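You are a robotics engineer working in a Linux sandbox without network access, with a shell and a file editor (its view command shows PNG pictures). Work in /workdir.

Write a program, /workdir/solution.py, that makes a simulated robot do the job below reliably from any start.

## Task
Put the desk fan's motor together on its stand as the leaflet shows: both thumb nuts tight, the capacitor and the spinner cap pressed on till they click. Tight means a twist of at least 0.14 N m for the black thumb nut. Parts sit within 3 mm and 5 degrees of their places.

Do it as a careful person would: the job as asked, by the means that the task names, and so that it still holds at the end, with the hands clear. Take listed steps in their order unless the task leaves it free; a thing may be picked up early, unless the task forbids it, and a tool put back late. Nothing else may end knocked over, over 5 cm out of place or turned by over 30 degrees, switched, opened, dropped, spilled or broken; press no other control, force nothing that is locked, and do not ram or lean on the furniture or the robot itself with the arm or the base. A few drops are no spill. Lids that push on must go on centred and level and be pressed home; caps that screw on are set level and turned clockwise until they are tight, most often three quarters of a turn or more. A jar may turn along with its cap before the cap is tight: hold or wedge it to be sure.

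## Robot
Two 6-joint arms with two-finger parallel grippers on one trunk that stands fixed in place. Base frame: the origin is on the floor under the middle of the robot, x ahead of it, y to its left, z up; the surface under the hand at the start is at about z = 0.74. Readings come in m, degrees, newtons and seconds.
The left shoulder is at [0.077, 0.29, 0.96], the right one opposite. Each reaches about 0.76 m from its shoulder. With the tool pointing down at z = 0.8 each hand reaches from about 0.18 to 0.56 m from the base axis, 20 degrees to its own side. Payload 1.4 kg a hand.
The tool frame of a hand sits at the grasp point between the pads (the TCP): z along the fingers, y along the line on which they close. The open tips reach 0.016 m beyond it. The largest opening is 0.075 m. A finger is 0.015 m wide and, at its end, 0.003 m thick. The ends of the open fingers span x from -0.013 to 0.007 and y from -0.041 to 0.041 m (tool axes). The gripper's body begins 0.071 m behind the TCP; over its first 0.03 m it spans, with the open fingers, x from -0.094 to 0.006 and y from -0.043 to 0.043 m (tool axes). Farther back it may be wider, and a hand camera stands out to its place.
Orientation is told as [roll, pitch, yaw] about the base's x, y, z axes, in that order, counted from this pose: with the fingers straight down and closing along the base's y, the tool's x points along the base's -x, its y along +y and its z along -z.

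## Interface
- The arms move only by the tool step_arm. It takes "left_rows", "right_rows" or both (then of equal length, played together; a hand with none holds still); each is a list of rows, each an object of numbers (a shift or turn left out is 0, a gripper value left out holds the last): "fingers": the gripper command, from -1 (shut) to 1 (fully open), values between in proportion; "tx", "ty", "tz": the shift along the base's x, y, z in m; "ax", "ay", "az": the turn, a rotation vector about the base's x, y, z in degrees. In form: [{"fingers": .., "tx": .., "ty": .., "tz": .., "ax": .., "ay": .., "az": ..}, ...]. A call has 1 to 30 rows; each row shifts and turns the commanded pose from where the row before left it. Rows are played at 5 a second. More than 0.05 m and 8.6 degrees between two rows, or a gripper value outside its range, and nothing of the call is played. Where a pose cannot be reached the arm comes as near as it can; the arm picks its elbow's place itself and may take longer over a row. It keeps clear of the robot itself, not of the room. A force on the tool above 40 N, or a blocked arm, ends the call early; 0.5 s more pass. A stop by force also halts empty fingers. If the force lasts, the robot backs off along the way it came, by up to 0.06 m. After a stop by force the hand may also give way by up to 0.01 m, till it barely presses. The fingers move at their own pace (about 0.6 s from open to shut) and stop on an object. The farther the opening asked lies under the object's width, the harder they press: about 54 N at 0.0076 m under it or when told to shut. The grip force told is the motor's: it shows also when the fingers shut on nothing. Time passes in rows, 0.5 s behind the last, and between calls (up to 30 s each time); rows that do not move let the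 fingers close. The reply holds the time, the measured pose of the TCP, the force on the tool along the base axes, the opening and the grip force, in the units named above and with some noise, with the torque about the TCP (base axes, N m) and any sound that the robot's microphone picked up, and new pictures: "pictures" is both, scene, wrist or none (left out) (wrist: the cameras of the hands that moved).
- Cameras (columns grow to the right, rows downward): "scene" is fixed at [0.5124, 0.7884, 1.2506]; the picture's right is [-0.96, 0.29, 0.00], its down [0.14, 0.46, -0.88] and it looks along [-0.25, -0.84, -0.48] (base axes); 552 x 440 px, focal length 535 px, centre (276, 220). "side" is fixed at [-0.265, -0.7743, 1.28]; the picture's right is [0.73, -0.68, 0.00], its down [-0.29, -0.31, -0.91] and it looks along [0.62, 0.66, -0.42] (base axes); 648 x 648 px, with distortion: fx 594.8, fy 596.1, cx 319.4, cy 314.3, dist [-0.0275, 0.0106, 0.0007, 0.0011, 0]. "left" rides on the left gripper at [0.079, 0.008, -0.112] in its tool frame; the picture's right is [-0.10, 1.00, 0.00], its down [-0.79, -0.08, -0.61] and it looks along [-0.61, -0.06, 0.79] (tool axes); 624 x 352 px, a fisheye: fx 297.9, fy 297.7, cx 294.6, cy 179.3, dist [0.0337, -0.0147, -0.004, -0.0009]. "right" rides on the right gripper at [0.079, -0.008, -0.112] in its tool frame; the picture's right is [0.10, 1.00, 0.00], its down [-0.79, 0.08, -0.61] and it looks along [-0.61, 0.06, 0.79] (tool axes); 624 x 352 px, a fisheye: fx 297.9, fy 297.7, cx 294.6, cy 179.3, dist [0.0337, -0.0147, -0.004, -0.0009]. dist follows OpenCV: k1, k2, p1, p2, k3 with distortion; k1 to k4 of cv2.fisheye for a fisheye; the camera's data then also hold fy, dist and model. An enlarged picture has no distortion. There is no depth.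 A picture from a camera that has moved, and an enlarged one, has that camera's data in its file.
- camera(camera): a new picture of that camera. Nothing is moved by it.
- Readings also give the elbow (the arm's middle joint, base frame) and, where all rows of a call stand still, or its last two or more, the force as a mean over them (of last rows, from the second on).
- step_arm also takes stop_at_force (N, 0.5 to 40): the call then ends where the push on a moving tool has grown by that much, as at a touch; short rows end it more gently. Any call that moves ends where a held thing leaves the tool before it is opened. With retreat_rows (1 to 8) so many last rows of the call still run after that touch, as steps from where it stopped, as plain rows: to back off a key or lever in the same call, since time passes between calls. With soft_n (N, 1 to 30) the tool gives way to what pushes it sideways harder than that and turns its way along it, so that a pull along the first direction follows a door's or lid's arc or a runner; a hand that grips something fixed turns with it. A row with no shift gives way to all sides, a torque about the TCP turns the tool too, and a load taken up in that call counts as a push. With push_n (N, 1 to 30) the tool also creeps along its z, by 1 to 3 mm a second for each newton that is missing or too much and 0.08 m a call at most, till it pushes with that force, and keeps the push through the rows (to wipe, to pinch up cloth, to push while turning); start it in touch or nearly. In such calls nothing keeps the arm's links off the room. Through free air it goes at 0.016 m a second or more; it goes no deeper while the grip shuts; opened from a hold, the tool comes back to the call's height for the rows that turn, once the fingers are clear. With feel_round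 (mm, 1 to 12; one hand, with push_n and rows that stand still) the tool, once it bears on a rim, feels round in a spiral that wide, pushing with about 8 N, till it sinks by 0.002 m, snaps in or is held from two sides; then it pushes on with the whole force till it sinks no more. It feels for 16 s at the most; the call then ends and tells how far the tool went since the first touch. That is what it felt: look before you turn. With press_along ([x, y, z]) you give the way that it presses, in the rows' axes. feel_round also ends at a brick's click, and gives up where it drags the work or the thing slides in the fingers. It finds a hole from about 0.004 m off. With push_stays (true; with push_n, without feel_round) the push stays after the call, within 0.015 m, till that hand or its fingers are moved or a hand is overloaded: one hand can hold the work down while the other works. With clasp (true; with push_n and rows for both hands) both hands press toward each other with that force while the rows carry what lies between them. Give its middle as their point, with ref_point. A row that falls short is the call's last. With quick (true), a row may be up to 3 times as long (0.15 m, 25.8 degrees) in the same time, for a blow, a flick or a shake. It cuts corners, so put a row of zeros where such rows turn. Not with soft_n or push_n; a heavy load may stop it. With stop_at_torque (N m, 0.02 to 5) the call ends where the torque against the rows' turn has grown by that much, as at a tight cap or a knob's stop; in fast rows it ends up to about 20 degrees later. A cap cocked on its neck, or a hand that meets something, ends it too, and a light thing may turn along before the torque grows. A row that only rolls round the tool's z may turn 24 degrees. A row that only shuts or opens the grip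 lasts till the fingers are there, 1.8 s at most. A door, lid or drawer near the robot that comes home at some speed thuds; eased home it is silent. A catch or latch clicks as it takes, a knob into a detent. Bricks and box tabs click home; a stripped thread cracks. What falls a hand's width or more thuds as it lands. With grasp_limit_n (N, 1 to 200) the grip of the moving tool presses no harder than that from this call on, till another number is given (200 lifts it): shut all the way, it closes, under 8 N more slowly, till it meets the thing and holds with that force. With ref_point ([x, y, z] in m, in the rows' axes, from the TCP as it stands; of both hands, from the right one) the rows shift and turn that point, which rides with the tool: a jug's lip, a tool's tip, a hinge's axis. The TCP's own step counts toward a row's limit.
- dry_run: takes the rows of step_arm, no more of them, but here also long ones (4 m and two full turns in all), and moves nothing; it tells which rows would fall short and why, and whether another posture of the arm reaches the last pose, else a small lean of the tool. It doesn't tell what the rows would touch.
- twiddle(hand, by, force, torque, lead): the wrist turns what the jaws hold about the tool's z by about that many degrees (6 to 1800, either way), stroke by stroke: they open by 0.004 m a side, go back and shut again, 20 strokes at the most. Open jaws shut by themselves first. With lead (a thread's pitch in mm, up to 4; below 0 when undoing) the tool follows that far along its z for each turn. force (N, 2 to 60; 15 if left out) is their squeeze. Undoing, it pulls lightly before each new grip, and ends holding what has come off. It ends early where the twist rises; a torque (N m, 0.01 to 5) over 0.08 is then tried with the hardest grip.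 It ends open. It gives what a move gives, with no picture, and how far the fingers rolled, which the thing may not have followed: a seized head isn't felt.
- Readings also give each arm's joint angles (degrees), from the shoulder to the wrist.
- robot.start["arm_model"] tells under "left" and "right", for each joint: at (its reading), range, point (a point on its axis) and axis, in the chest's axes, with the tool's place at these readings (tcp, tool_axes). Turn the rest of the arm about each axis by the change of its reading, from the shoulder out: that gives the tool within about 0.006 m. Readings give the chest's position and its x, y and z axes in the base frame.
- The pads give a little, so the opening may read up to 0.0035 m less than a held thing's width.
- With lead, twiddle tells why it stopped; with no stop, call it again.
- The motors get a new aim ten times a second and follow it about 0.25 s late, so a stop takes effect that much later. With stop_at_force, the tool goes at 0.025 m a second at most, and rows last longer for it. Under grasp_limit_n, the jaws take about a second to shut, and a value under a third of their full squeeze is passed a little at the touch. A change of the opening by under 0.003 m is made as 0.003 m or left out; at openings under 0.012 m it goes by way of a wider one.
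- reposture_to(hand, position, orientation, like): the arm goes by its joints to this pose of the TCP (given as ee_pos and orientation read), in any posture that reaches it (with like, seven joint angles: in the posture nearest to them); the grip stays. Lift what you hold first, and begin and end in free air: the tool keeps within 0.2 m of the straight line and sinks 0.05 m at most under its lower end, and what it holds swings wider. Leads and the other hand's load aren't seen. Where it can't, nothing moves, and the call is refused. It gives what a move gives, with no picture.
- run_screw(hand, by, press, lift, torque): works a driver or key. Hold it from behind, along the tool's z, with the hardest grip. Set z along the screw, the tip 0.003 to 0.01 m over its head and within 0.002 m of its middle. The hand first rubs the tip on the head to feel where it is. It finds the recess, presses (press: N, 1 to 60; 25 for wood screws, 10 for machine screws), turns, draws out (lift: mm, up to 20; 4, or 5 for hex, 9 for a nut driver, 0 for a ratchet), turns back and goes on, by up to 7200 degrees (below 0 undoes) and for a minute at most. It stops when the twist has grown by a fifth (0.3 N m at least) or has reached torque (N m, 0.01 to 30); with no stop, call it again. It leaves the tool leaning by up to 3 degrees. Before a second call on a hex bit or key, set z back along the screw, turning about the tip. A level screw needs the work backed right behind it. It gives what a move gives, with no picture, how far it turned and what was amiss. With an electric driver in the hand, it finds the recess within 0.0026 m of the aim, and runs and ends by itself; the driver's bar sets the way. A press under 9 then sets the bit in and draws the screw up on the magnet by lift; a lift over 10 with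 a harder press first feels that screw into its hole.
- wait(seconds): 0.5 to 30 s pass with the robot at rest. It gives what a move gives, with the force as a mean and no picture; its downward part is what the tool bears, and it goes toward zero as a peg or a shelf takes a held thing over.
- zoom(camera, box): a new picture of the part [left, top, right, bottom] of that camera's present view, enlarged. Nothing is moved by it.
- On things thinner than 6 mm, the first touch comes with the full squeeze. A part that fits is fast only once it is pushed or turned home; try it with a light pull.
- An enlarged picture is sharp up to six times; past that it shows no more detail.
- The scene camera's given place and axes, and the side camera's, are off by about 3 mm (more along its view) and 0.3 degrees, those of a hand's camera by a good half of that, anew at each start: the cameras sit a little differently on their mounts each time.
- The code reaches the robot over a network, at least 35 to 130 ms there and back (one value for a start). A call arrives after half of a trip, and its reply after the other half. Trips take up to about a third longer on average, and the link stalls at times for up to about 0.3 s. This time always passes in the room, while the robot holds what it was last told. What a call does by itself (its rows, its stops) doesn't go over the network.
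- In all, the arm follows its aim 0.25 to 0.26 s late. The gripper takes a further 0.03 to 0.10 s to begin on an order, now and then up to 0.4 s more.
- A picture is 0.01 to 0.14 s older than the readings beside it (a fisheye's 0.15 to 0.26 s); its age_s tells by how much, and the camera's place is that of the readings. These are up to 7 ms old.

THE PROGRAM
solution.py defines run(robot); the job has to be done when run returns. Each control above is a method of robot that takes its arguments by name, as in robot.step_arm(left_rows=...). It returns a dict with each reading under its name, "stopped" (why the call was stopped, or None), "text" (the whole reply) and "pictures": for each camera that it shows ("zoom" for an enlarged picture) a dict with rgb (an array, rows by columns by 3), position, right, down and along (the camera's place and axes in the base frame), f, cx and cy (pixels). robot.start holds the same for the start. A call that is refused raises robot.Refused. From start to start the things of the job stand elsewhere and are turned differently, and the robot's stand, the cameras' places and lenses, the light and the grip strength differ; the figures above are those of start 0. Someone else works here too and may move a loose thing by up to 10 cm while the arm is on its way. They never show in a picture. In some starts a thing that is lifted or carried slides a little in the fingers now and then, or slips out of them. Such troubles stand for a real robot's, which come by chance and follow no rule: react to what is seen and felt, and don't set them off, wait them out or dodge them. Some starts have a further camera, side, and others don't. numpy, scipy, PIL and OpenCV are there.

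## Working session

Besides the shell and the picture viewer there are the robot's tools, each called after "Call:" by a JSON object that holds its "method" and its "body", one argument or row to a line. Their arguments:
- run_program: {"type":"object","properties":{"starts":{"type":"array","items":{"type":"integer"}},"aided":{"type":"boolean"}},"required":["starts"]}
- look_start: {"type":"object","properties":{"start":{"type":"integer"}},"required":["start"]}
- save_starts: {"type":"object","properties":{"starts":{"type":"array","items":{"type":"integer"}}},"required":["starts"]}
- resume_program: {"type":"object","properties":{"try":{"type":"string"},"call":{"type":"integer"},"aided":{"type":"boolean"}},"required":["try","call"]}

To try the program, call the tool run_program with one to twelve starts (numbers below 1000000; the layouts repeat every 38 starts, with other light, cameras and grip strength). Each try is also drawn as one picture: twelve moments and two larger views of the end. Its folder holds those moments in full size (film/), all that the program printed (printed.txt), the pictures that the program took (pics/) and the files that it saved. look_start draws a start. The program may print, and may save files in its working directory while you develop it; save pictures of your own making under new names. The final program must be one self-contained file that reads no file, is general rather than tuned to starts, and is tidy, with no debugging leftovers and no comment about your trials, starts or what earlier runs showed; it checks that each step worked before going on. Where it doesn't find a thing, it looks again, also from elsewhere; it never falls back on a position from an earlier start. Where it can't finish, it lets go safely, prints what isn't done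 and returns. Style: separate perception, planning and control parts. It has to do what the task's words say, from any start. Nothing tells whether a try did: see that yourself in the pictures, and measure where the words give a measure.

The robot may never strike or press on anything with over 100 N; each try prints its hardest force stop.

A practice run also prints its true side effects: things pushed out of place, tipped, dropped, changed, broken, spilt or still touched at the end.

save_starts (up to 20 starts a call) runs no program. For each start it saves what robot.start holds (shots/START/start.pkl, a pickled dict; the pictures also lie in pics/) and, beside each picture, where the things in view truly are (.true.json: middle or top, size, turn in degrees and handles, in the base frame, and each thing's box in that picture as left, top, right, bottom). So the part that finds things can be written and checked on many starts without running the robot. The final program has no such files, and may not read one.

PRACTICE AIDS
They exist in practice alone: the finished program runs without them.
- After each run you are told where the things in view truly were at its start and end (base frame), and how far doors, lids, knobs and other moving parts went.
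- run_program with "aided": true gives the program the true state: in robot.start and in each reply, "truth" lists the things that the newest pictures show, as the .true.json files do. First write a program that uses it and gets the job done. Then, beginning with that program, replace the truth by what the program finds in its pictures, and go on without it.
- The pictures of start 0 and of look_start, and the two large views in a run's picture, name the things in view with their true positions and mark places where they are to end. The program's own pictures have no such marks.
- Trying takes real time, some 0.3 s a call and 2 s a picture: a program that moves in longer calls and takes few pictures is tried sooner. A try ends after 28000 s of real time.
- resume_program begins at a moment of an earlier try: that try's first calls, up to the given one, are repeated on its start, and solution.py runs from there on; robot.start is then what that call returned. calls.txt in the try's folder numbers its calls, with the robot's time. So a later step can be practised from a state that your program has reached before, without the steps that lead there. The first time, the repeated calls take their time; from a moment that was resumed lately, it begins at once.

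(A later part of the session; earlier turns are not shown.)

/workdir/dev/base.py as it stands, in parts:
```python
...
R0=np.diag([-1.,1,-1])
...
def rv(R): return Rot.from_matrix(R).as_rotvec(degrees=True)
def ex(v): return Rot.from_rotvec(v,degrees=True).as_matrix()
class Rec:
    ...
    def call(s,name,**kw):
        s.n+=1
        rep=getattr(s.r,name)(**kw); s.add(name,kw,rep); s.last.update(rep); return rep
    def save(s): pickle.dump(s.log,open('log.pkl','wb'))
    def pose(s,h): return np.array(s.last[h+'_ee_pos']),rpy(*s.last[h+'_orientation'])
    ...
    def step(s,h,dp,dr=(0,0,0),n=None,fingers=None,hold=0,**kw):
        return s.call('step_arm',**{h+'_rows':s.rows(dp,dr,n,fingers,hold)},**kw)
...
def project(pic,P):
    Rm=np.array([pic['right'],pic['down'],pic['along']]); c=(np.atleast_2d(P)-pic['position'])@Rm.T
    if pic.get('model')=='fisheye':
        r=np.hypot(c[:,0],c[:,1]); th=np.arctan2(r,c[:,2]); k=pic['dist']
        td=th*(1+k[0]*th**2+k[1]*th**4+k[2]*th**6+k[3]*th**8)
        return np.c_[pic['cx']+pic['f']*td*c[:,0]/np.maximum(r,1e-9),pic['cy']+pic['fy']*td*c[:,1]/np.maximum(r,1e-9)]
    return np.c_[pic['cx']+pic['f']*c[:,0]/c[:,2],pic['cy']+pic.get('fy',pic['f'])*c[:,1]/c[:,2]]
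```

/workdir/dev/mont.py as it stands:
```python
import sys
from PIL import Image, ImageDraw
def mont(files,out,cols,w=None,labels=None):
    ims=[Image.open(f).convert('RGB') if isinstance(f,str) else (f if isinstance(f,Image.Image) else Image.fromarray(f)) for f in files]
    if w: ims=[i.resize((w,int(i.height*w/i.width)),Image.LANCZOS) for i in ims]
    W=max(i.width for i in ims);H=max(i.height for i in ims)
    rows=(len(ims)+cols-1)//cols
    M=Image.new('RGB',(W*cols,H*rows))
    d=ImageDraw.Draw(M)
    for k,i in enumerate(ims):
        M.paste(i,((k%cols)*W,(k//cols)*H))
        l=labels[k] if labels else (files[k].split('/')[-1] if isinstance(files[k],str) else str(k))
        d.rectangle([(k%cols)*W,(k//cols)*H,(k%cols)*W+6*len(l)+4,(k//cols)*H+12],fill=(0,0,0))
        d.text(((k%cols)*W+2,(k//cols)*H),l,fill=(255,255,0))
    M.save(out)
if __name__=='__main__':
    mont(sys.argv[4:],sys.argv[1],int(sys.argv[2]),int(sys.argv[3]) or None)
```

```bash
cd /workdir && cat >> dev/base.py <<'E'
class Kin:
    J=[0,1,3,4,5,6]
    def __init__(s,m,chest=(0,0,0.96)):
        s.at=np.array(m['at'])[s.J];s.P=np.array(m['point'])[s.J]+chest;s.A=np.array(m['axis'])[s.J];s.A/=np.linalg.norm(s.A,axis=1)[:,None]
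        s.tcp=np.array(m['tcp'])+chest;s.R=Rot.from_matrix(np.array(m['tool_axes']).T).as_matrix();s.lim=np.array(m['range'])[s.J]
    def fk(s,q):
        R=np.eye(3);t=np.zeros(3);pts=[];axs=[]
        for i in range(6):
            pts.append(R@s.P[i]+t);axs.append(R@s.A[i])
            Ri=ex(s.A[i]*(q[i]-s.at[i]))
            t=t+R@(s.P[i]-Ri@s.P[i]);R=R@Ri
        return R@s.tcp+t,R@s.R,np.array(pts),np.array(axs)
    def ik(s,p,R,q0=None):
        q=np.array([0,30,70,60,90,0.]) if q0 is None else np.array(q0,float)
        for it in range(60):
            pp,RR,pts,axs=s.fk(q)
            e=np.r_[p-pp,np.radians(rv(R@RR.T))*0.2]
            if np.linalg.norm(e)<1e-5: break
            Jm=np.r_[np.cross(axs,pp-pts).T,axs.T*0.2]
            dq=np.degrees(Jm.T@np.linalg.solve(Jm@Jm.T+1e-5*np.eye(6),e))
            q=np.clip(q+dq*min(1,20/np.abs(dq).max()),s.lim[:,0]+2,s.lim[:,1]-2)
        return q,np.linalg.norm(e)
CAMP={'left':np.array([0.079,0.008,-0.112]),'right':np.array([0.079,-0.008,-0.112])}
def tool_R(yaw,tilt): return ex([0,0,yaw])@ex([0,-tilt,0])@R0
def look_pose(h,target,dist,yaw,tilt,off=18):
    R=tool_R(yaw,tilt); a=np.radians(37.7-off)
    d=np.array([-np.sin(a),0,np.cos(a)])
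    return np.array(target)-R@(CAMP[h]+dist*d),R
def lowest(p,R):
    pts=np.array([[0,0.04,0.016],[0,-0.04,0.016],[-0.094,0.045,-0.06],[-0.094,-0.045,-0.06],[0.1,0,-0.095]])
    return (pts@R.T+p)[:,2].min()
E
cat > dev/e2.py <<'E'
def run(robot):
    r=Rec(robot); T={}
    for t in robot.start['truth']: T.setdefault(t['name'],[]).append(t)
    K={h:Kin(robot.start['arm_model'][h]) for h in ('left','right')}
    cmd={h:r.pose(h) for h in K}
    def go(h,p,R):
        p0,Rc=cmd[h]; r.step(h,p-p0,rv(R@Rc.T),hold=1); cmd[h]=(p,R)
    def shot(h,name,c,rad,dist,yaw,tilt,zmin=0.85,off=18):
        p,R=look_pose(h,c,dist,yaw,tilt,off); q,e=K[h].ik(p,R)
        if e>1e-3 or lowest(p,R)<zmin: print('skip',name,dist,yaw,tilt,e,lowest(p,R)); return
        t0=time.time(); go(h,p,R); t1=time.time()
        pic=r.call('camera',camera=h)['pictures'][h]; t2=time.time()
        u=project(pic,c)[0]; w=max(45,298*rad/dist+22)
        box=[max(0,u[0]-w),max(0,u[1]-w),min(624,u[0]+w),min(352,u[1]+w)]
        r.call('zoom',camera=h,box=[int(b) for b in box]); t3=time.time()
        print(r.n,name,dist,yaw,tilt,q.round(0),round(t1-t0,1),round(t2-t1,1),round(t3-t2,1),r.last['stopped'])
    try:
        go('right',np.array([0.3,-0.4,0.98]),R0)
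        c=np.array(T['blue motor stand'][0]['centre'])
        for yaw,tilt,dist in [(0,0,0.26),(-45,0,0.26),(-90,0,0.26),(-120,10,0.26),(-90,35,0.3),(-45,40,0.3),(0,35,0.3),(30,10,0.26),(-45,-15,0.26),(-45,20,0.22)]:
            shot('left','stand',c,0.07,dist,yaw,tilt)
        go('left',np.array([0.33,0.2,0.95]),R0)
        for n in ['bronze bush','black thumb nut','yellow run capacitor','white spinner cap','red fibre collar','rotor with its shaft']:
            c=np.array(T[n][0]['centre'])
            for yaw,tilt in [(0,0),(-60,20),(60,20)]:
                if 'rotor' in n: shot('left',n,c,0.04,0.27,yaw,tilt+15,zmin=0.87)
                else: shot('left',n,c,0.015,0.22,yaw,tilt,zmin=0.8)
            go('left',cmd['left'][0]+[0,0,0.07],R0)
        go('left',np.array([0.3,0.35,0.98]),R0)
        for n in ['wound stator','front motor shell','teal fan blade']:
            c=np.array(T[n][0]['centre'])
            for yaw,tilt in [(0,0),(-70,25),(70,25),(100,40),(-100,0)]:
                shot('right',n,c,0.08 if 'blade' in n else 0.035,0.25 if 'blade' in n else 0.22,yaw,tilt,zmin=0.81)
    finally: r.save()
E
cat dev/base.py dev/e2.py > solution.py
```

```text
(no output)
```

Call:
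{"method": "run_program", "body": {
  "starts": [0],
  "aided": true
}}

```text
start 0: the program ran to its end; ended at 133 s after 114 calls; force stops 0; side effects: none; picture: runs/005_start0/film.png
truly, at the start (base frame, m): blue motor stand middle [0.4, -0.017, 0.783], turned 69.0 degrees; bronze bush middle [0.361, 0.157, 0.756], turned 90.0 degrees; wound stator middle [0.252, -0.223, 0.763], turned 100.0 degrees; rotor with its shaft middle [0.455, 0.225, 0.804], turned -90.0 degrees; red fibre collar middle [0.433, 0.322, 0.746], turned -2.0 degrees; front motor shell middle [0.2, -0.393, 0.755], turned -174.0 degrees; teal fan blade middle [0.427, -0.38, 0.761], turned 163.0 degrees; black thumb nut middle [0.373, 0.288, 0.754], turned 81.0 degrees; black thumb nut middle [0.325, 0.189, 0.754], turned -90.0 degrees; yellow run capacitor middle [0.26, 0.189, 0.76], turned -90.0 degrees; white spinner cap middle [0.224, 0.306, 0.754], turned 163.0 degrees; small fan parts board middle [0.36, 0.225, 0.752], turned -90.0 degrees; large fan parts board middle [0.365, -0.339, 0.744], turned -94.0 degrees; fan motor leaflet middle [0.651, -0.118, 0.873], turned -91.0 degrees; red t-shirt middle [0.641, 0.239, 0.772], its own corners (two of the hem, then the upper outer ends) [[0.637, 0.318, 0.741], [0.645, 0.246, 0.741], [0.543, 0.19, 0.741], [0.718, 0.294, 0.741]], the middle of its top edge [0.619, 0.155, 0.745], 20% lying open; steel test chassis middle [0.53, 0.1, 1.391], turned -90.0 degrees
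truly, at the end (base frame, m): blue motor stand middle [0.4, -0.017, 0.783], turned 69.0 degrees; bronze bush middle [0.361, 0.157, 0.756], turned 90.0 degrees; wound stator middle [0.252, -0.223, 0.763], turned 100.0 degrees; rotor with its shaft middle [0.455, 0.225, 0.804], turned -90.0 degrees; red fibre collar middle [0.433, 0.322, 0.746], turned -2.0 degrees; front motor shell middle [0.2, -0.393, 0.755], turned -174.0 degrees; teal fan blade middle [0.427, -0.38, 0.761], turned 163.0 degrees; black thumb nut middle [0.373, 0.288, 0.754], turned 81.0 degrees; black thumb nut middle [0.325, 0.189, 0.754], turned -90.0 degrees; yellow run capacitor middle [0.26, 0.189, 0.76], turned -90.0 degrees; white spinner cap middle [0.224, 0.306, 0.754], turned 163.0 degrees; large fan parts board middle [0.365, -0.339, 0.744], turned -94.0 degrees; small fan parts board middle [0.36, 0.225, 0.752], turned -90.0 degrees; fan motor leaflet middle [0.651, -0.118, 0.873], turned -91.0 degrees; red t-shirt middle [0.641, 0.239, 0.772], its own corners (two of the hem, then the upper outer ends) [[0.637, 0.318, 0.741], [0.645, 0.246, 0.741], [0.543, 0.19, 0.741], [0.718, 0.294, 0.741]], the middle of its top edge [0.619, 0.155, 0.745], 20% lying open
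truly, parts that move: light switch rocker turns from -7 (shut) to 7 (open) degrees: 7 at the start, 7 to 7 on the way, 7 at the end
bush 0.22 -60 20 [ 22.   8. 127.  29.  78. -36.] 2.3 2.0 1.5 None
29 bronze bush 0.22 60 20 [ 33.  21. 109.  51. 110.  93.] 3.6 1.8 1.6 None
33 black thumb nut 0.22 0 0 [  3.  26. 103.  51.  90.   3.] 2.4 1.9 1.6 None
36 black thumb nut 0.22 -60 20 [ -4.   8. 127.  36.  72. -63.] 1.8 1.9 1.5 None
39 black thumb nut 0.22 60 20 [ 10.  12. 122.  39. 109.  69.] 4.0 2.3 2.0 None
43 yellow run capacitor 0.22 0 0 [ 26.   8. 126.  46.  90.  26.] 2.6 2.5 2.2 None
46 yellow run capacitor 0.22 -60 20 [ 24. -17. 149.  31.  78. -34.] 3.5 2.8 2.5 None
49 yellow run capacitor 0.22 60 20 [ 39.   1. 133.  49. 110. 100.] 5.0 3.1 2.3 None
53 white spinner cap 0.22 0 0 [  1.  -5. 140.  44.  90.   1.] 2.3 2.4 2.3 None
56 white spinner cap 0.22 -60 20 [-16. -25. 155.  46.  71. -75.] 1.6 2.3 2.0 None
59 white spinner cap 0.22 60 20 [ 13. -22. 153.  43. 109.  72.] 1.0 2.1 2.2 None
63 red fibre collar 0.22 0 0 [-2. 39. 85. 57. 90. -2.] 2.4 2.9 2.4 None
66 red fibre collar 0.22 -60 20 [ -9.  22. 111.  40.  71. -68.] 3.2 2.7 2.5 None
69 red fibre collar 0.22 60 20 [  3.  24. 109.  38. 108.  62.] 4.3 3.0 2.3 None
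73 rotor with its shaft 0.27 0 15 [13. 15. 97. 54. 93. 13.] 1.5 2.3 2.1 None
76 rotor with its shaft 0.27 -60 35 [ -9.   8. 113.  45.  58. -65.] 2.9 2.9 2.0 None
79 rotor with its shaft 0.27 60 35 [ 33.  28.  86.  68. 125.  93.] 4.5 2.3 3.4 None
84 wound stator 0.22 0 0 [ 19.   4. 130.  47.  90.  19.] 3.0 3.2 3.5 None
87 wound stator 0.22 -70 25 [ 39.   0. 134.  54. 114. 111.] 3.5 2.6 2.9 None
90 wound stator 0.22 70 25 [  6. -22. 152.  38.  68. -62.] 4.0 2.8 2.8 None
skip wound stator 0.22 100 40 0.01631702287703793 0.8267226096853116
93 wound stator 0.22 -100 0 [  8. -10. 143.  48.  90. 108.] 4.5 2.5 2.7 None
96 front motor shell 0.22 0 0 [-24.  -6. 141.  45.  90. -24.] 3.4 2.9 2.4 None
99 front motor shell 0.22 -70 25 [-13. -33. 159.  39. 111.  55.] 2.7 2.6 2.7 None
skip front motor shell 0.22 70 25 0.038211347711039116 0.8287553301888824
skip front motor shell 0.22 100 40 0.15356552833603473 0.8187226096853116
102 front motor shell 0.22 -100 0 [-46.  -8. 143.  45.  90.  54.] 2.4 2.5 3.4 None
105 teal fan blade 0.25 0 0 [-10.  34.  83.  64.  90. -10.] 4.5 3.3 2.9 None
108 teal fan blade 0.25 -70 25 [  1.  18. 109.  45. 114.  69.] 3.3 2.5 3.1 None
111 teal fan blade 0.25 70 25 [-26.  25.  98.  59.  65. -96.] 5.0 3.6 3.1 None
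skip teal fan blade 0.25 100 40 0.0791838107007329 0.8398584383997623
114 teal fan blade 0.25 -100 0 [-18.  28.  91.  61.  90.  82.] 6.9 2.5 2.5 None
```

```bash
cd /workdir; d=$(ls -d runs/* | tail -1); ls $d/pics | grep zoom.png | tr '\n' ' '; cut -c1-200 $d/printed.txt
```

```text
005_zoom.png 008_zoom.png 011_zoom.png 015_zoom.png 018_zoom.png 022_zoom.png 026_zoom.png 030_zoom.png 033_zoom.png 038_zoom.png 041_zoom.png 045_zoom.png 050_zoom.png 053_zoom.png 057_zoom.png 061_zoom.png 065_zoom.png 068_zoom.png 073_zoom.png 076_zoom.png 080_zoom.png 084_zoom.png 088_zoom.png 091_zoom.png 097_zoom.png 101_zoom.png 105_zoom.png 108_zoom.png 112_zoom.png 115_zoom.png 118_zoom.png 122_zoom.png 125_zoom.png 129_zoom.png 132_zoom.png skip stand 0.26 0 0 0.06192688709818524 0.8997823416511299
skip stand 0.26 -45 0 0.03171192237913919 0.8997823416511299
skip stand 0.26 -90 0 0.0013159312853127361 0.8997823416511299
4 stand 0.26 -120 10 [ 41.  43.  60.  75.  80. -79.] 3.5 3.0 1.8 None
7 stand 0.3 -90 35 [ 23.  17. 102.  45.  58. -62.] 1.9 2.1 2.2 None
10 stand 0.3 -45 40 [ 43.  -6. 136.  10.  89.  -1.] 2.3 2.2 2.5 None
13 stand 0.3 0 35 [ 63.  18. 102.  43. 121.  58.] 2.6 3.1 1.8 None
16 stand 0.26 30 10 [ 45.  47.  53.  78. 100.  75.] 2.0 1.8 1.6 None
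skip stand 0.26 -45 -15 0.10003392341069646 0.8980405102445896
19 stand 0.22 -45 20 [44. 31. 90. 40. 90. -1.] 2.6 2.1 1.6 None
23 bronze bush 0.22 0 0 [23. 29. 98. 53. 90. 23.] 1.2 1.8 1.5 None
26 bronze bush 0.22 -60 20 [ 22.   8. 127.  29.  78. -36.] 2.3 2.0 1.5 None
29 bronze bush 0.22 60 20 [ 33.  21. 109.  51. 110.  93.] 3.6 1.8 1.6 None
33 black thumb nut 0.22 0 0 [  3.  26. 103.  51.  90.   3.] 2.4 1.9 1.6 None
36 black thumb nut 0.22 -60 20 [ -4.   8. 127.  36.  72. -63.] 1.8 1.9 1.5 None
39 black thumb nut 0.22 60 20 [ 10.  12. 122.  39. 109.  69.] 4.0 2.3 2.0 None
43 yellow run capacitor 0.22 0 0 [ 26.   8. 126.  46.  90.  26.] 2.6 2.5 2.2 None
46 yellow run capacitor 0.22 -60 20 [ 24. -17. 149.  31.  78. -34.] 3.5 2.8 2.5 None
49 yellow run capacitor 0.22 60 20 [ 39.   1. 133.  49. 110. 100.] 5.0 3.1 2.3 None
53 white spinner cap 0.22 0 0 [  1.  -5. 140.  44.  90.   1.] 2.3 2.4 2.3 None
56 white spinner cap 0.22 -60 20 [-16. -25. 155.  46.  71. -75.] 1.6 2.3 2.0 None
59 white spinner cap 0.22 60 20 [ 13. -22. 153.  43. 109.  72.] 1.0 2.1 2.2 None
63 red fibre collar 0.22 0 0 [-2. 39. 85. 57. 90. -2.] 2.4 2.9 2.4 None
66 red fibre collar 0.22 -60 20 [ -9.  22. 111.  40.  71. -68.] 3.2 2.7 2.5 None
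69 red fibre collar 0.22 60 20 [  3.  24. 109.  38. 108.  62.] 4.3 3.0 2.3 None
73 rotor with its shaft 0.27 0 15 [13. 15. 97. 54. 93. 13.] 1.5 2.3 2.1 None
76 rotor with its shaft 0.27 -60 35 [ -9.   8. 113.  45.  58. -65.] 2.9 2.9 2.0 None
79 rotor with its shaft 0.27 60 35 [ 33.  28.  86.  68. 125.  93.] 4.5 2.3 3.4 None
84 wound stator 0.22 0 0 [ 19.   4. 130.  47.  90.  19.] 3.0 3.2 3.5 None
87 wound stator 0.22 -70 25 [ 39.   0. 134.  54. 114. 111.] 3.5 2.6 2.9 None
90 wound stator 0.22 70 25 [  6. -22. 152.  38.  68. -62.] 4.0 2.8 2.8 None
skip wound stator 0.22 100 40 0.01631702287703793 0.8267226096853116
93 wound stator 0.22 -100 0 [  8. -10. 143.  48.  90. 108.] 4.5 2.5 2.7 None
96 front motor shell 0.22 0 0 [-24.  -6. 141.  45.  90. -24.] 3.4 2.9 2.4 None
99 front motor shell 0.22 -70 25 [-13. -33. 159.  39. 111.  55.] 2.7 2.6 2.7 None
skip front motor shell 0.22 70 25 0.038211347711039116 0.8287553301888824
skip front motor shell 0.22 100 40 0.15356552833603473 0.8187226096853116
102 front motor shell 0.22 -100 0 [-46.  -8. 143.  45.  90.  54.] 2.4 2.5 3.4 None
105 teal fan blade 0.25 0 0 [-10.  34.  83.  64.  90. -10.] 4.5 3.3 2.9 None
108 teal fan blade 0.25 -70 25 [  1.  18. 109.  45. 114.  69.] 3.3 2.5 3.1 None
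111 teal fan blade 0.25 70 25 [-26.  25.  98.  59.  65. -96.] 5.0 3.6 3.1 None
skip teal fan blade 0.25 100 40 0.0791838107007329 0.8398584383997623
114 teal fan blade 0.25 -100 0 [-18.  28.  91.  61.  90.  82.] 6.9 2.5 2.5 None
```

```bash
cd /workdir/runs/005_start0/pics && python3 ../../../dev/mont.py /workdir/v/m1.png 3 0 005_zoom.png 008_zoom.png 011_zoom.png 015_zoom.png 018_zoom.png 022_zoom.png;  python3 ../../../dev/mont.py /workdir/v/m2.png 6 312 026_zoom.png 030_zoom.png 033_zoom.png 038_zoom.png 041_zoom.png 045_zoom.png 050_zoom.png 053_zoom.png 057_zoom.png 061_zoom.png 065_zoom.png 068_zoom.png 073_zoom.png 076_zoom.png 080_zoom.png 084_zoom.png 088_zoom.png 091_zoom.png; python3 ../../../dev/mont.py /workdir/v/m3.png 4 468 097_zoom.png 101_zoom.png 105_zoom.png 108_zoom.png 112_zoom.png 115_zoom.png 118_zoom.png 122_zoom.png 125_zoom.png 129_zoom.png 132_zoom.png
```

```text
(no output)
```

View /workdir/v/m1.png

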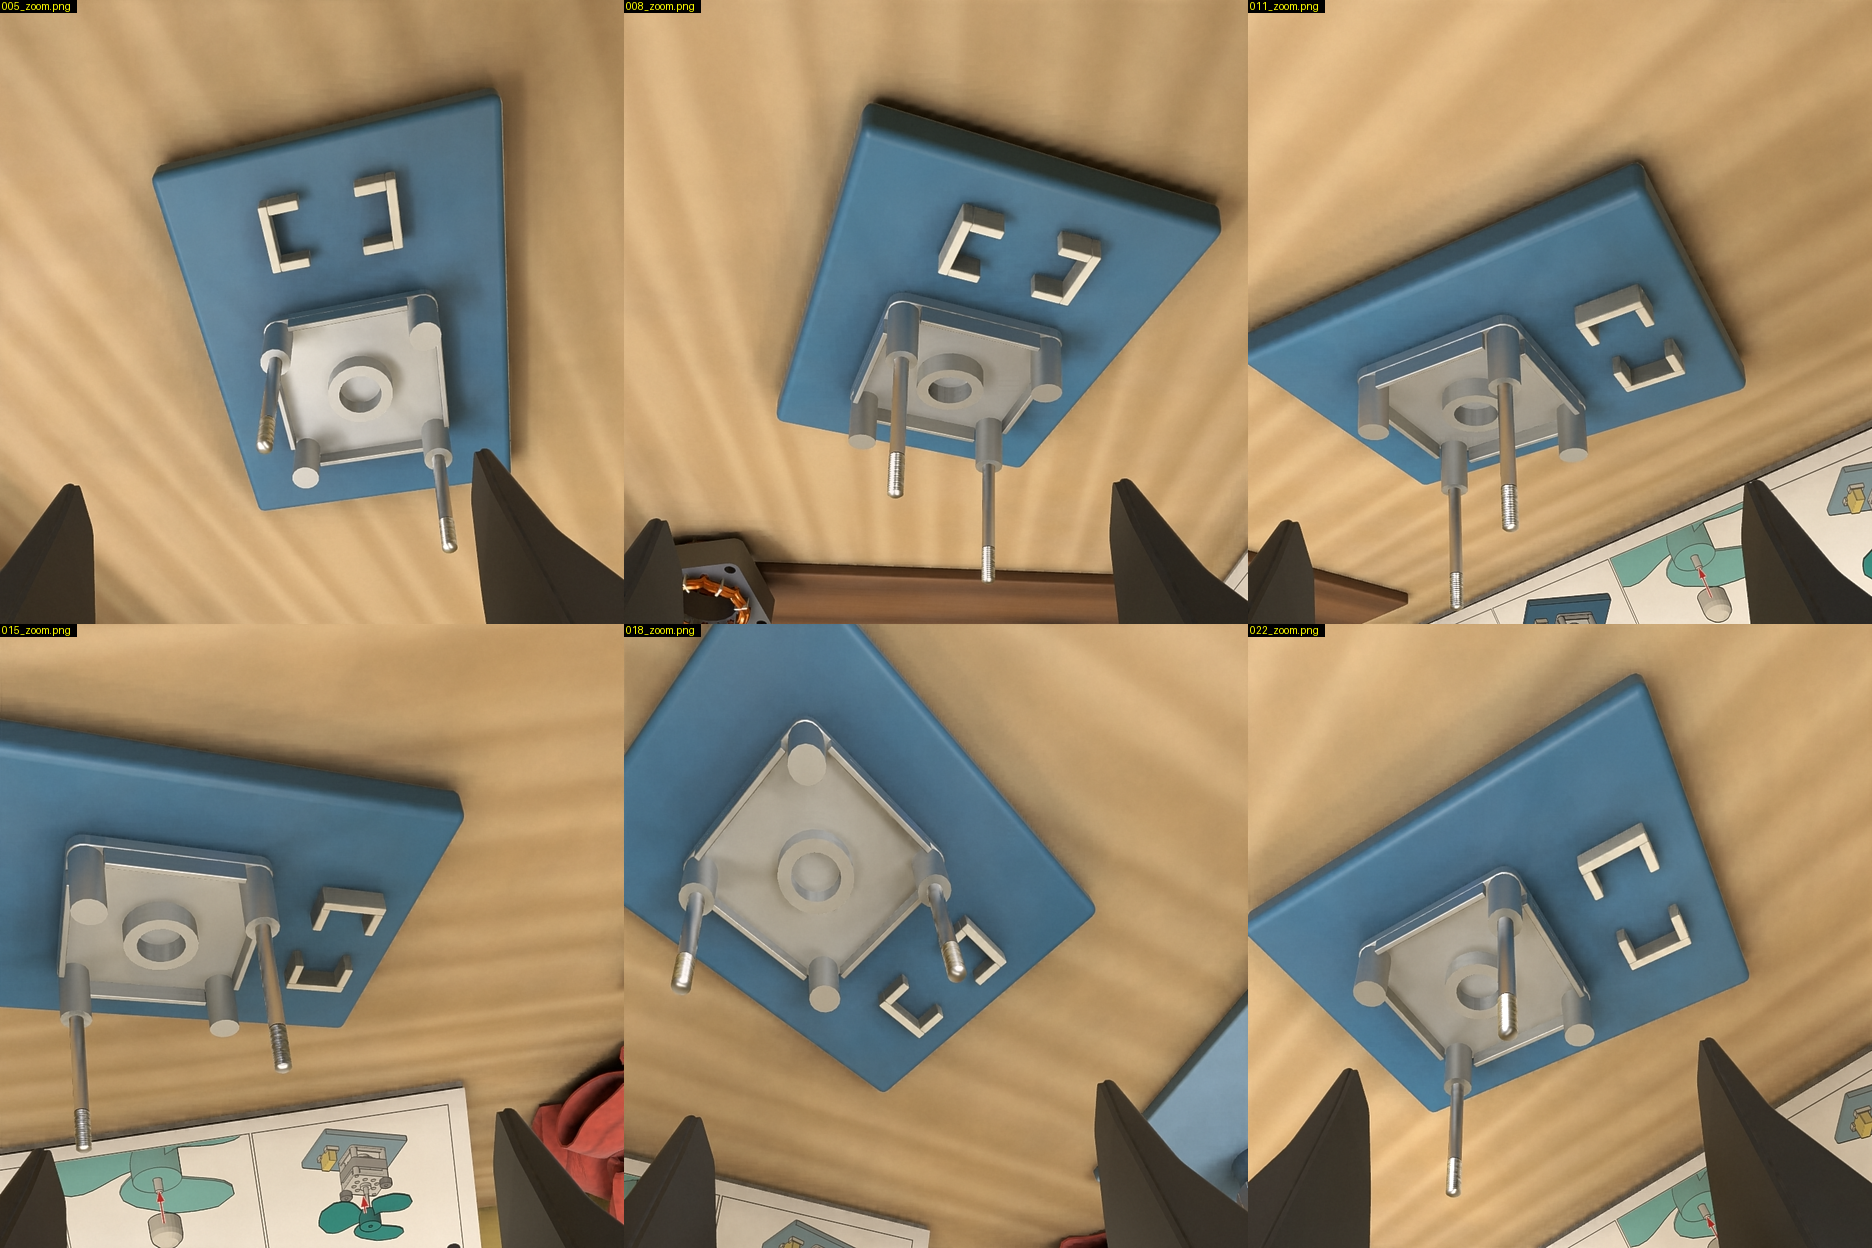

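View /workdir/v/m2.png

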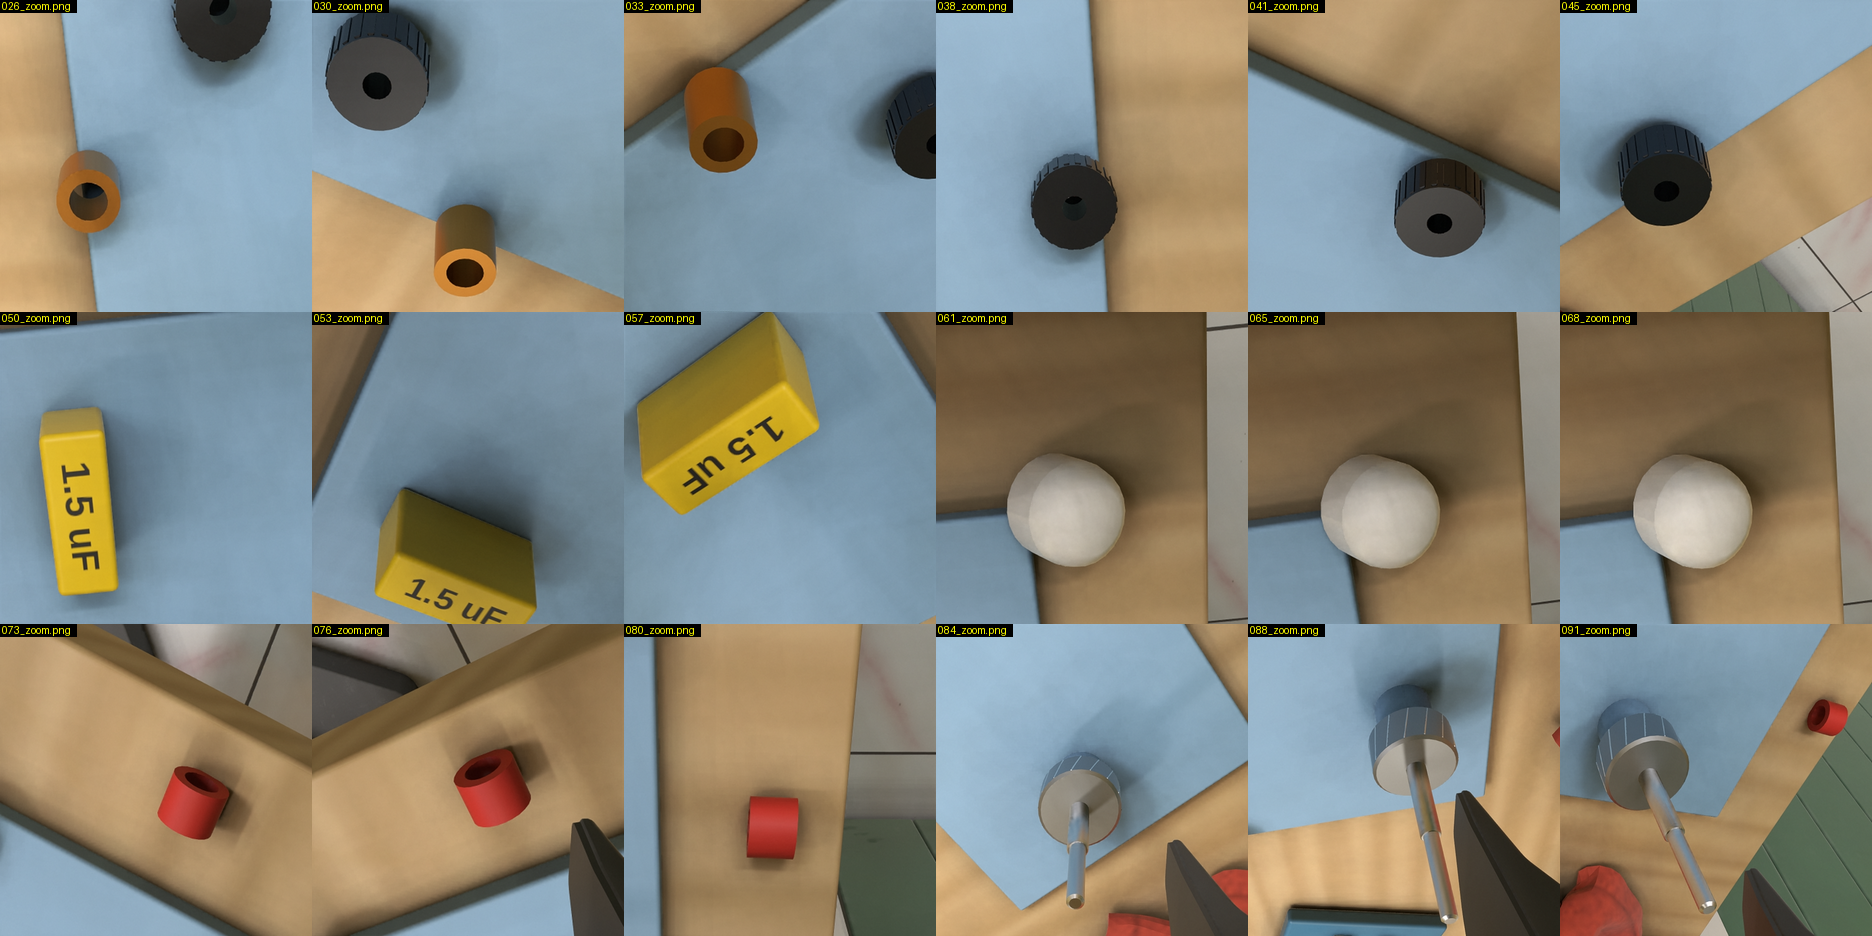

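View /workdir/v/m3.png

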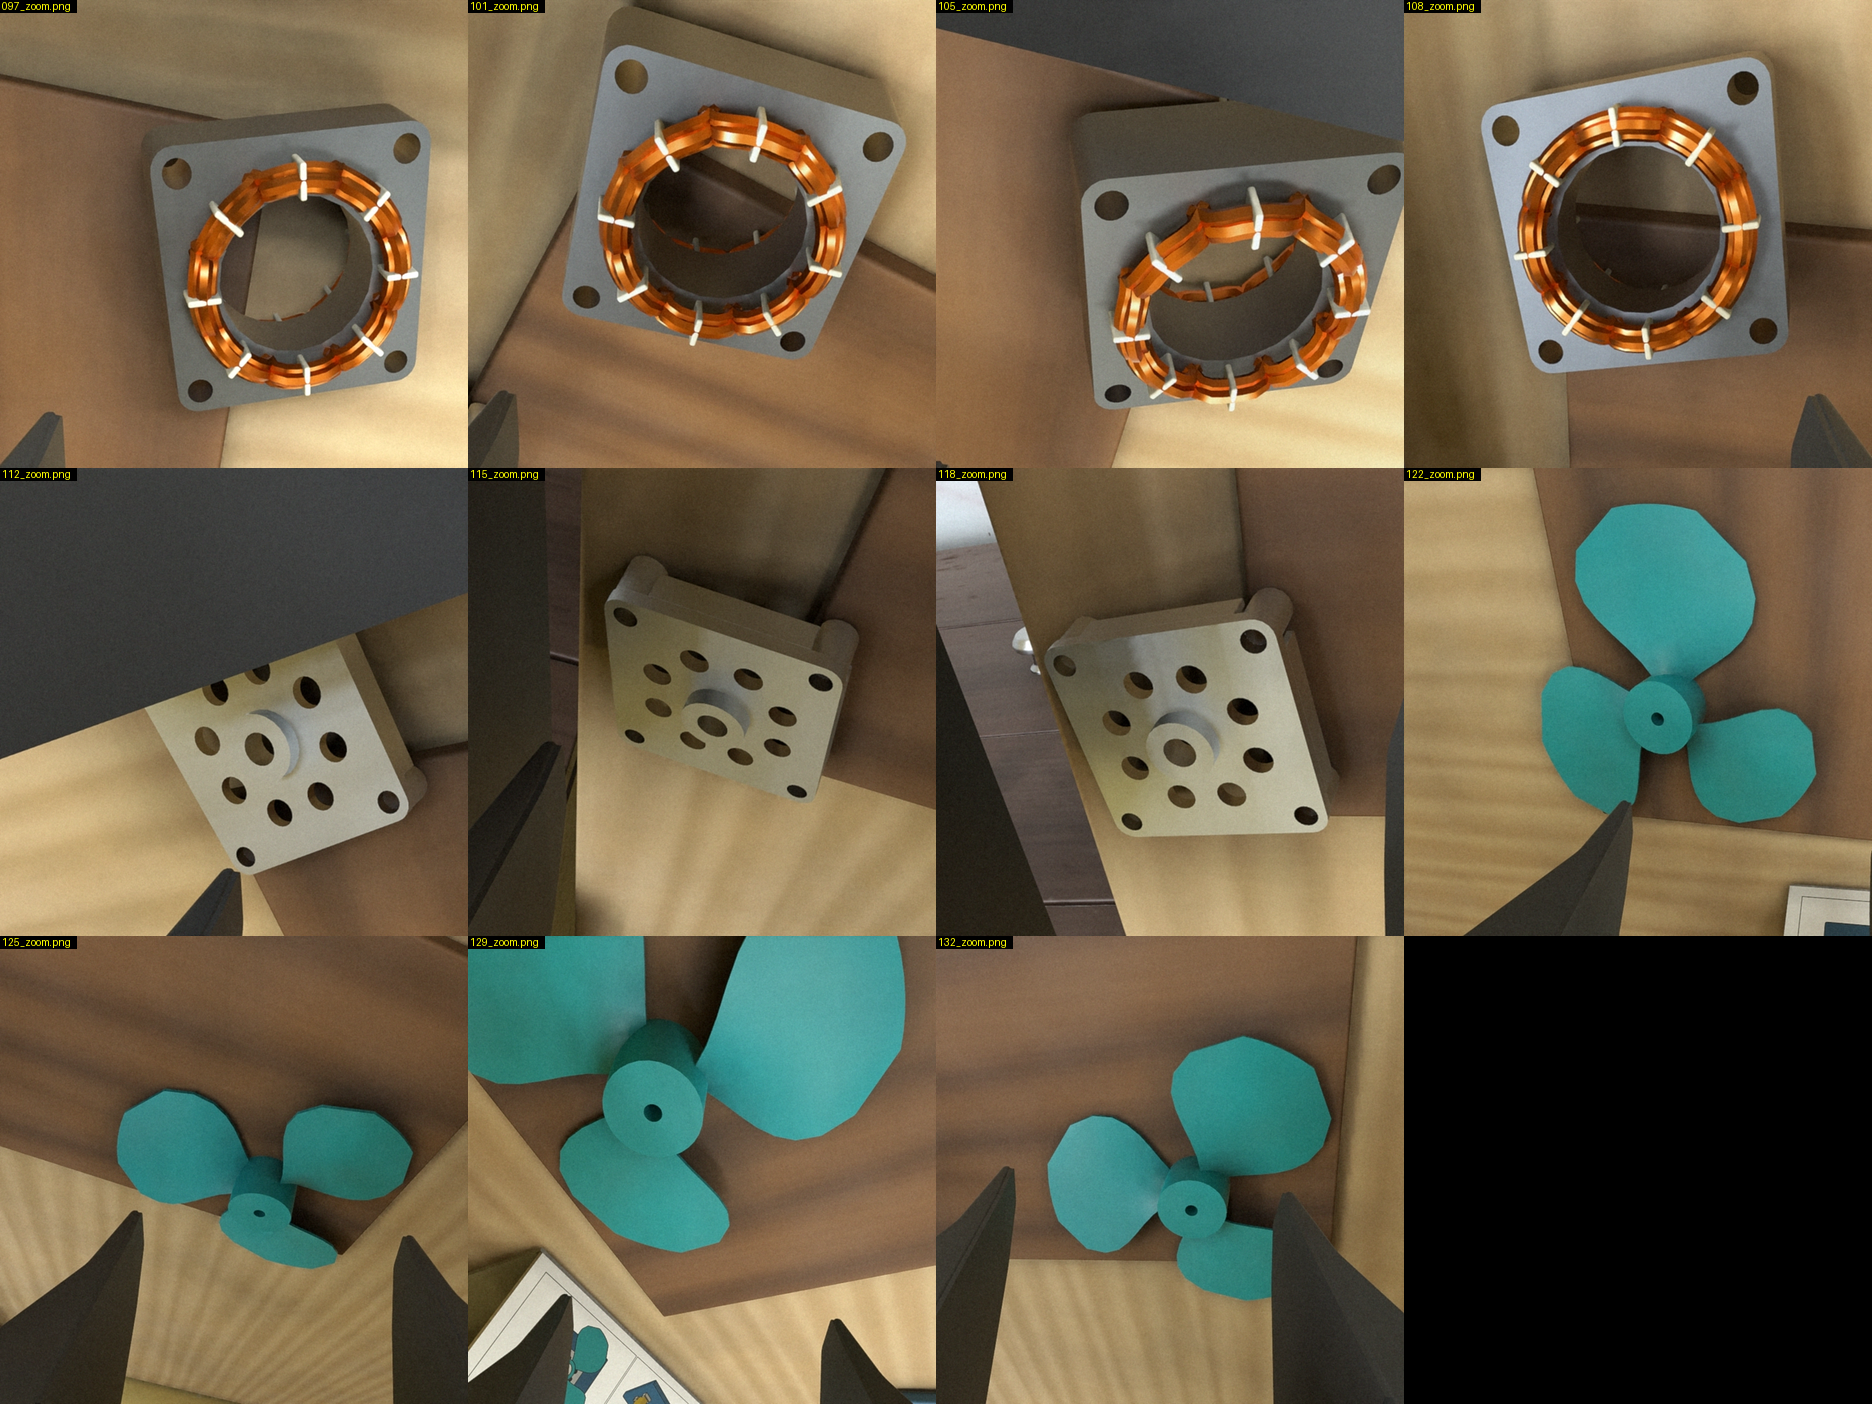

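```bash
cd /workdir && cat > dev/showlog.py <<'E'
import pickle,sys
L=pickle.load(open(sys.argv[1]+'/log.pkl','rb'))
a,b=int(sys.argv[2]),int(sys.argv[3])
std=('time_s','left_','right_','chest','left joints','right joints')
for n,name,kw,d in L:
    if a<=n<=b and name not in('zoom','camera'):
        h='left' if 'left_rows' in kw or kw.get('hand')=='left' else 'right'
        ex=[l for l in d['text'].split('\n') if not l.startswith(std)]
        print(n,name,h,{k:v for k,v in kw.items() if 'rows' not in k},d.get('time_s'),d.get(h+'_ee_pos'),d.get(h+'_orientation'),d.get(h+'_force'),d.get(h+'_finger_gap'),d['stopped'],ex)
E
python3 dev/showlog.py runs/005_start0 40 104
```

```text
40 step_arm left {} 47.2 [0.3661, 0.2595, 0.9157] [0.2, -0.6, 0.3] [-2.5, 1.1, -1.1] 0.0751 None []
41 step_arm left {} 49.0 [0.265, 0.1801, 0.8551] [0.3, 0.3, 0.0] [2.7, -0.6, -0.4] 0.0751 None []
44 step_arm left {} 51.9 [0.2399, 0.2074, 0.8514] [-0.2, -19.4, -59.9] [2.2, -1.6, -0.2] 0.0751 None []
47 step_arm left {} 56.5 [0.2523, 0.1599, 0.8501] [0.0, -19.5, 59.7] [-1.8, 1.8, -0.8] 0.0751 None []
50 step_arm left {} 59.4 [0.2541, 0.1602, 0.9208] [0.1, -0.2, -0.2] [-2.0, 1.1, -1.7] 0.0751 None []
51 step_arm left {} 61.4 [0.2324, 0.2965, 0.85] [0.4, -0.4, -0.3] [1.2, -0.8, 0.1] 0.0751 None []
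54 step_arm left {} 62.6 [0.2291, 0.2979, 0.8476] [-0.4, -0.5, -3.4] [1.3, 0.7, 0.3] 0.0751 None ["left hand out of reach, approached as far as the arm can: row 1 (row 1: the arm would meet the robot's body; short by 0.002 m and 3.0 degrees)"]
57 step_arm left {} 63.6 [0.229, 0.2981, 0.8475] [-0.4, -0.5, -3.1] [1.5, -0.2, -0.8] 0.0751 None ["left hand out of reach, approached as far as the arm can: row 1 (row 1: the arm would meet the robot's body; short by 0.003 m and 6.0 degrees)"]
60 step_arm left {} 66.5 [0.2287, 0.2973, 0.9178] [-18.2, 7.6, -63.6] [-2.9, 1.4, -1.0] 0.0751 None []
61 step_arm left {} 68.9 [0.4719, 0.331, 0.8363] [-12.8, 4.7, -63.3] [-9.1, 0.3, -2.3] 0.0751 None []
64 step_arm left {} 71.6 [0.4253, 0.3559, 0.8372] [-4.0, -1.0, -115.2] [3.0, -1.4, -0.8] 0.0751 None ['left hand out of reach, approached as far as the arm can: row 9 (row 9: joint 6 at its end (1 is at the shoulder); short by 0.005 m and 7.0 degrees)']
67 step_arm left {} 76.2 [0.441, 0.3058, 0.8425] [-3.2, -1.0, 4.5] [0.1, -0.2, 0.8] 0.0751 None []
70 step_arm left {} 78.5 [0.4671, 0.3094, 0.8818] [-8.8, 3.0, -35.6] [-3.2, 0.2, -2.2] 0.0751 None ['left hand out of reach, approached as far as the arm can: row 7 (row 7: joint 4 at its end (1 is at the shoulder); short by 0.007 m and 6.0 degrees)']
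71 step_arm left {} 79.9 [0.4196, 0.2292, 0.9173] [-4.7, -2.6, -36.2] [4.4, -1.1, 0.8] 0.0751 None []
74 step_arm left {} 82.8 [0.4166, 0.313, 0.8927] [7.6, -19.1, -98.2] [3.5, -0.2, -0.2] 0.0751 None []
77 step_arm left {} 87.4 [0.4307, 0.1547, 0.8963] [7.6, -19.4, 21.6] [-1.8, 1.6, 0.0] 0.0751 None []
80 step_arm left {} 89.9 [0.4523, 0.1461, 0.9419] [-4.5, -2.8, -20.4] [-7.2, 2.4, -5.1] 0.0751 None ['left hand out of reach, approached as far as the arm can: row 8 (row 8: joint 4 at its end (1 is at the shoulder); short by 0.006 m and 4.0 degrees)']
81 step_arm left {} 92.3 [0.3142, 0.3599, 0.9433] [-5.5, 4.1, -20.4] [3.5, 0.5, -0.2] 0.0751 None []
82 step_arm right {} 94.8 [0.2591, -0.2142, 0.8596] [0.6, -0.3, 0.0] [0.9, -0.6, 1.6] 0.0751 None []
85 step_arm right {} 98.0 [0.2451, -0.1862, 0.8512] [0.0, -24.6, -69.8] [-1.6, -3.1, 0.2] 0.0751 None []
88 step_arm right {} 101.3 [0.2384, -0.2221, 0.8526] [0.1, -24.8, 5.0] [0.4, 1.6, 0.9] 0.0751 None ["right hand out of reach, approached as far as the arm can: row 12 (row 12: the arm would meet the robot's body; short by 0.002 m and 5.0 degrees)"]
91 step_arm right {} 105.7 [0.2564, -0.2078, 0.8561] [-11.5, -7.6, -100.6] [-2.6, -0.1, -0.6] 0.0751 None ['right hand out of reach, approached as far as the arm can: row 17 (row 17: joint 6 at its end (1 is at the shoulder); short by 0.002 m and 5.0 degrees)']
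94 step_arm right {} 108.9 [0.2171, -0.3221, 0.8505] [-11.7, -7.4, -26.9] [1.7, 0.6, -0.8] 0.0751 None ["right hand out of reach, approached as far as the arm can: row 12 (row 12: the arm would meet the robot's body; short by 0.01 m and 6.0 degrees)"]
97 step_arm right {} 111.6 [0.2127, -0.3003, 0.8464] [-4.4, -25.5, -81.0] [1.4, -0.9, 0.7] 0.0751 None ["right hand out of reach, approached as far as the arm can: row 9 (row 9: the arm would meet the robot's body; short by 0.002 m and 5.0 degrees)"]
100 step_arm right {} 114.0 [0.2212, -0.3445, 0.8511] [-9.4, -1.7, -109.6] [-1.1, 1.6, -0.3] 0.0751 None []
103 step_arm right {} 118.0 [0.4367, -0.3149, 0.8888] [-9.5, -1.8, -10.2] [-4.4, -0.8, -0.4] 0.0751 None []
```

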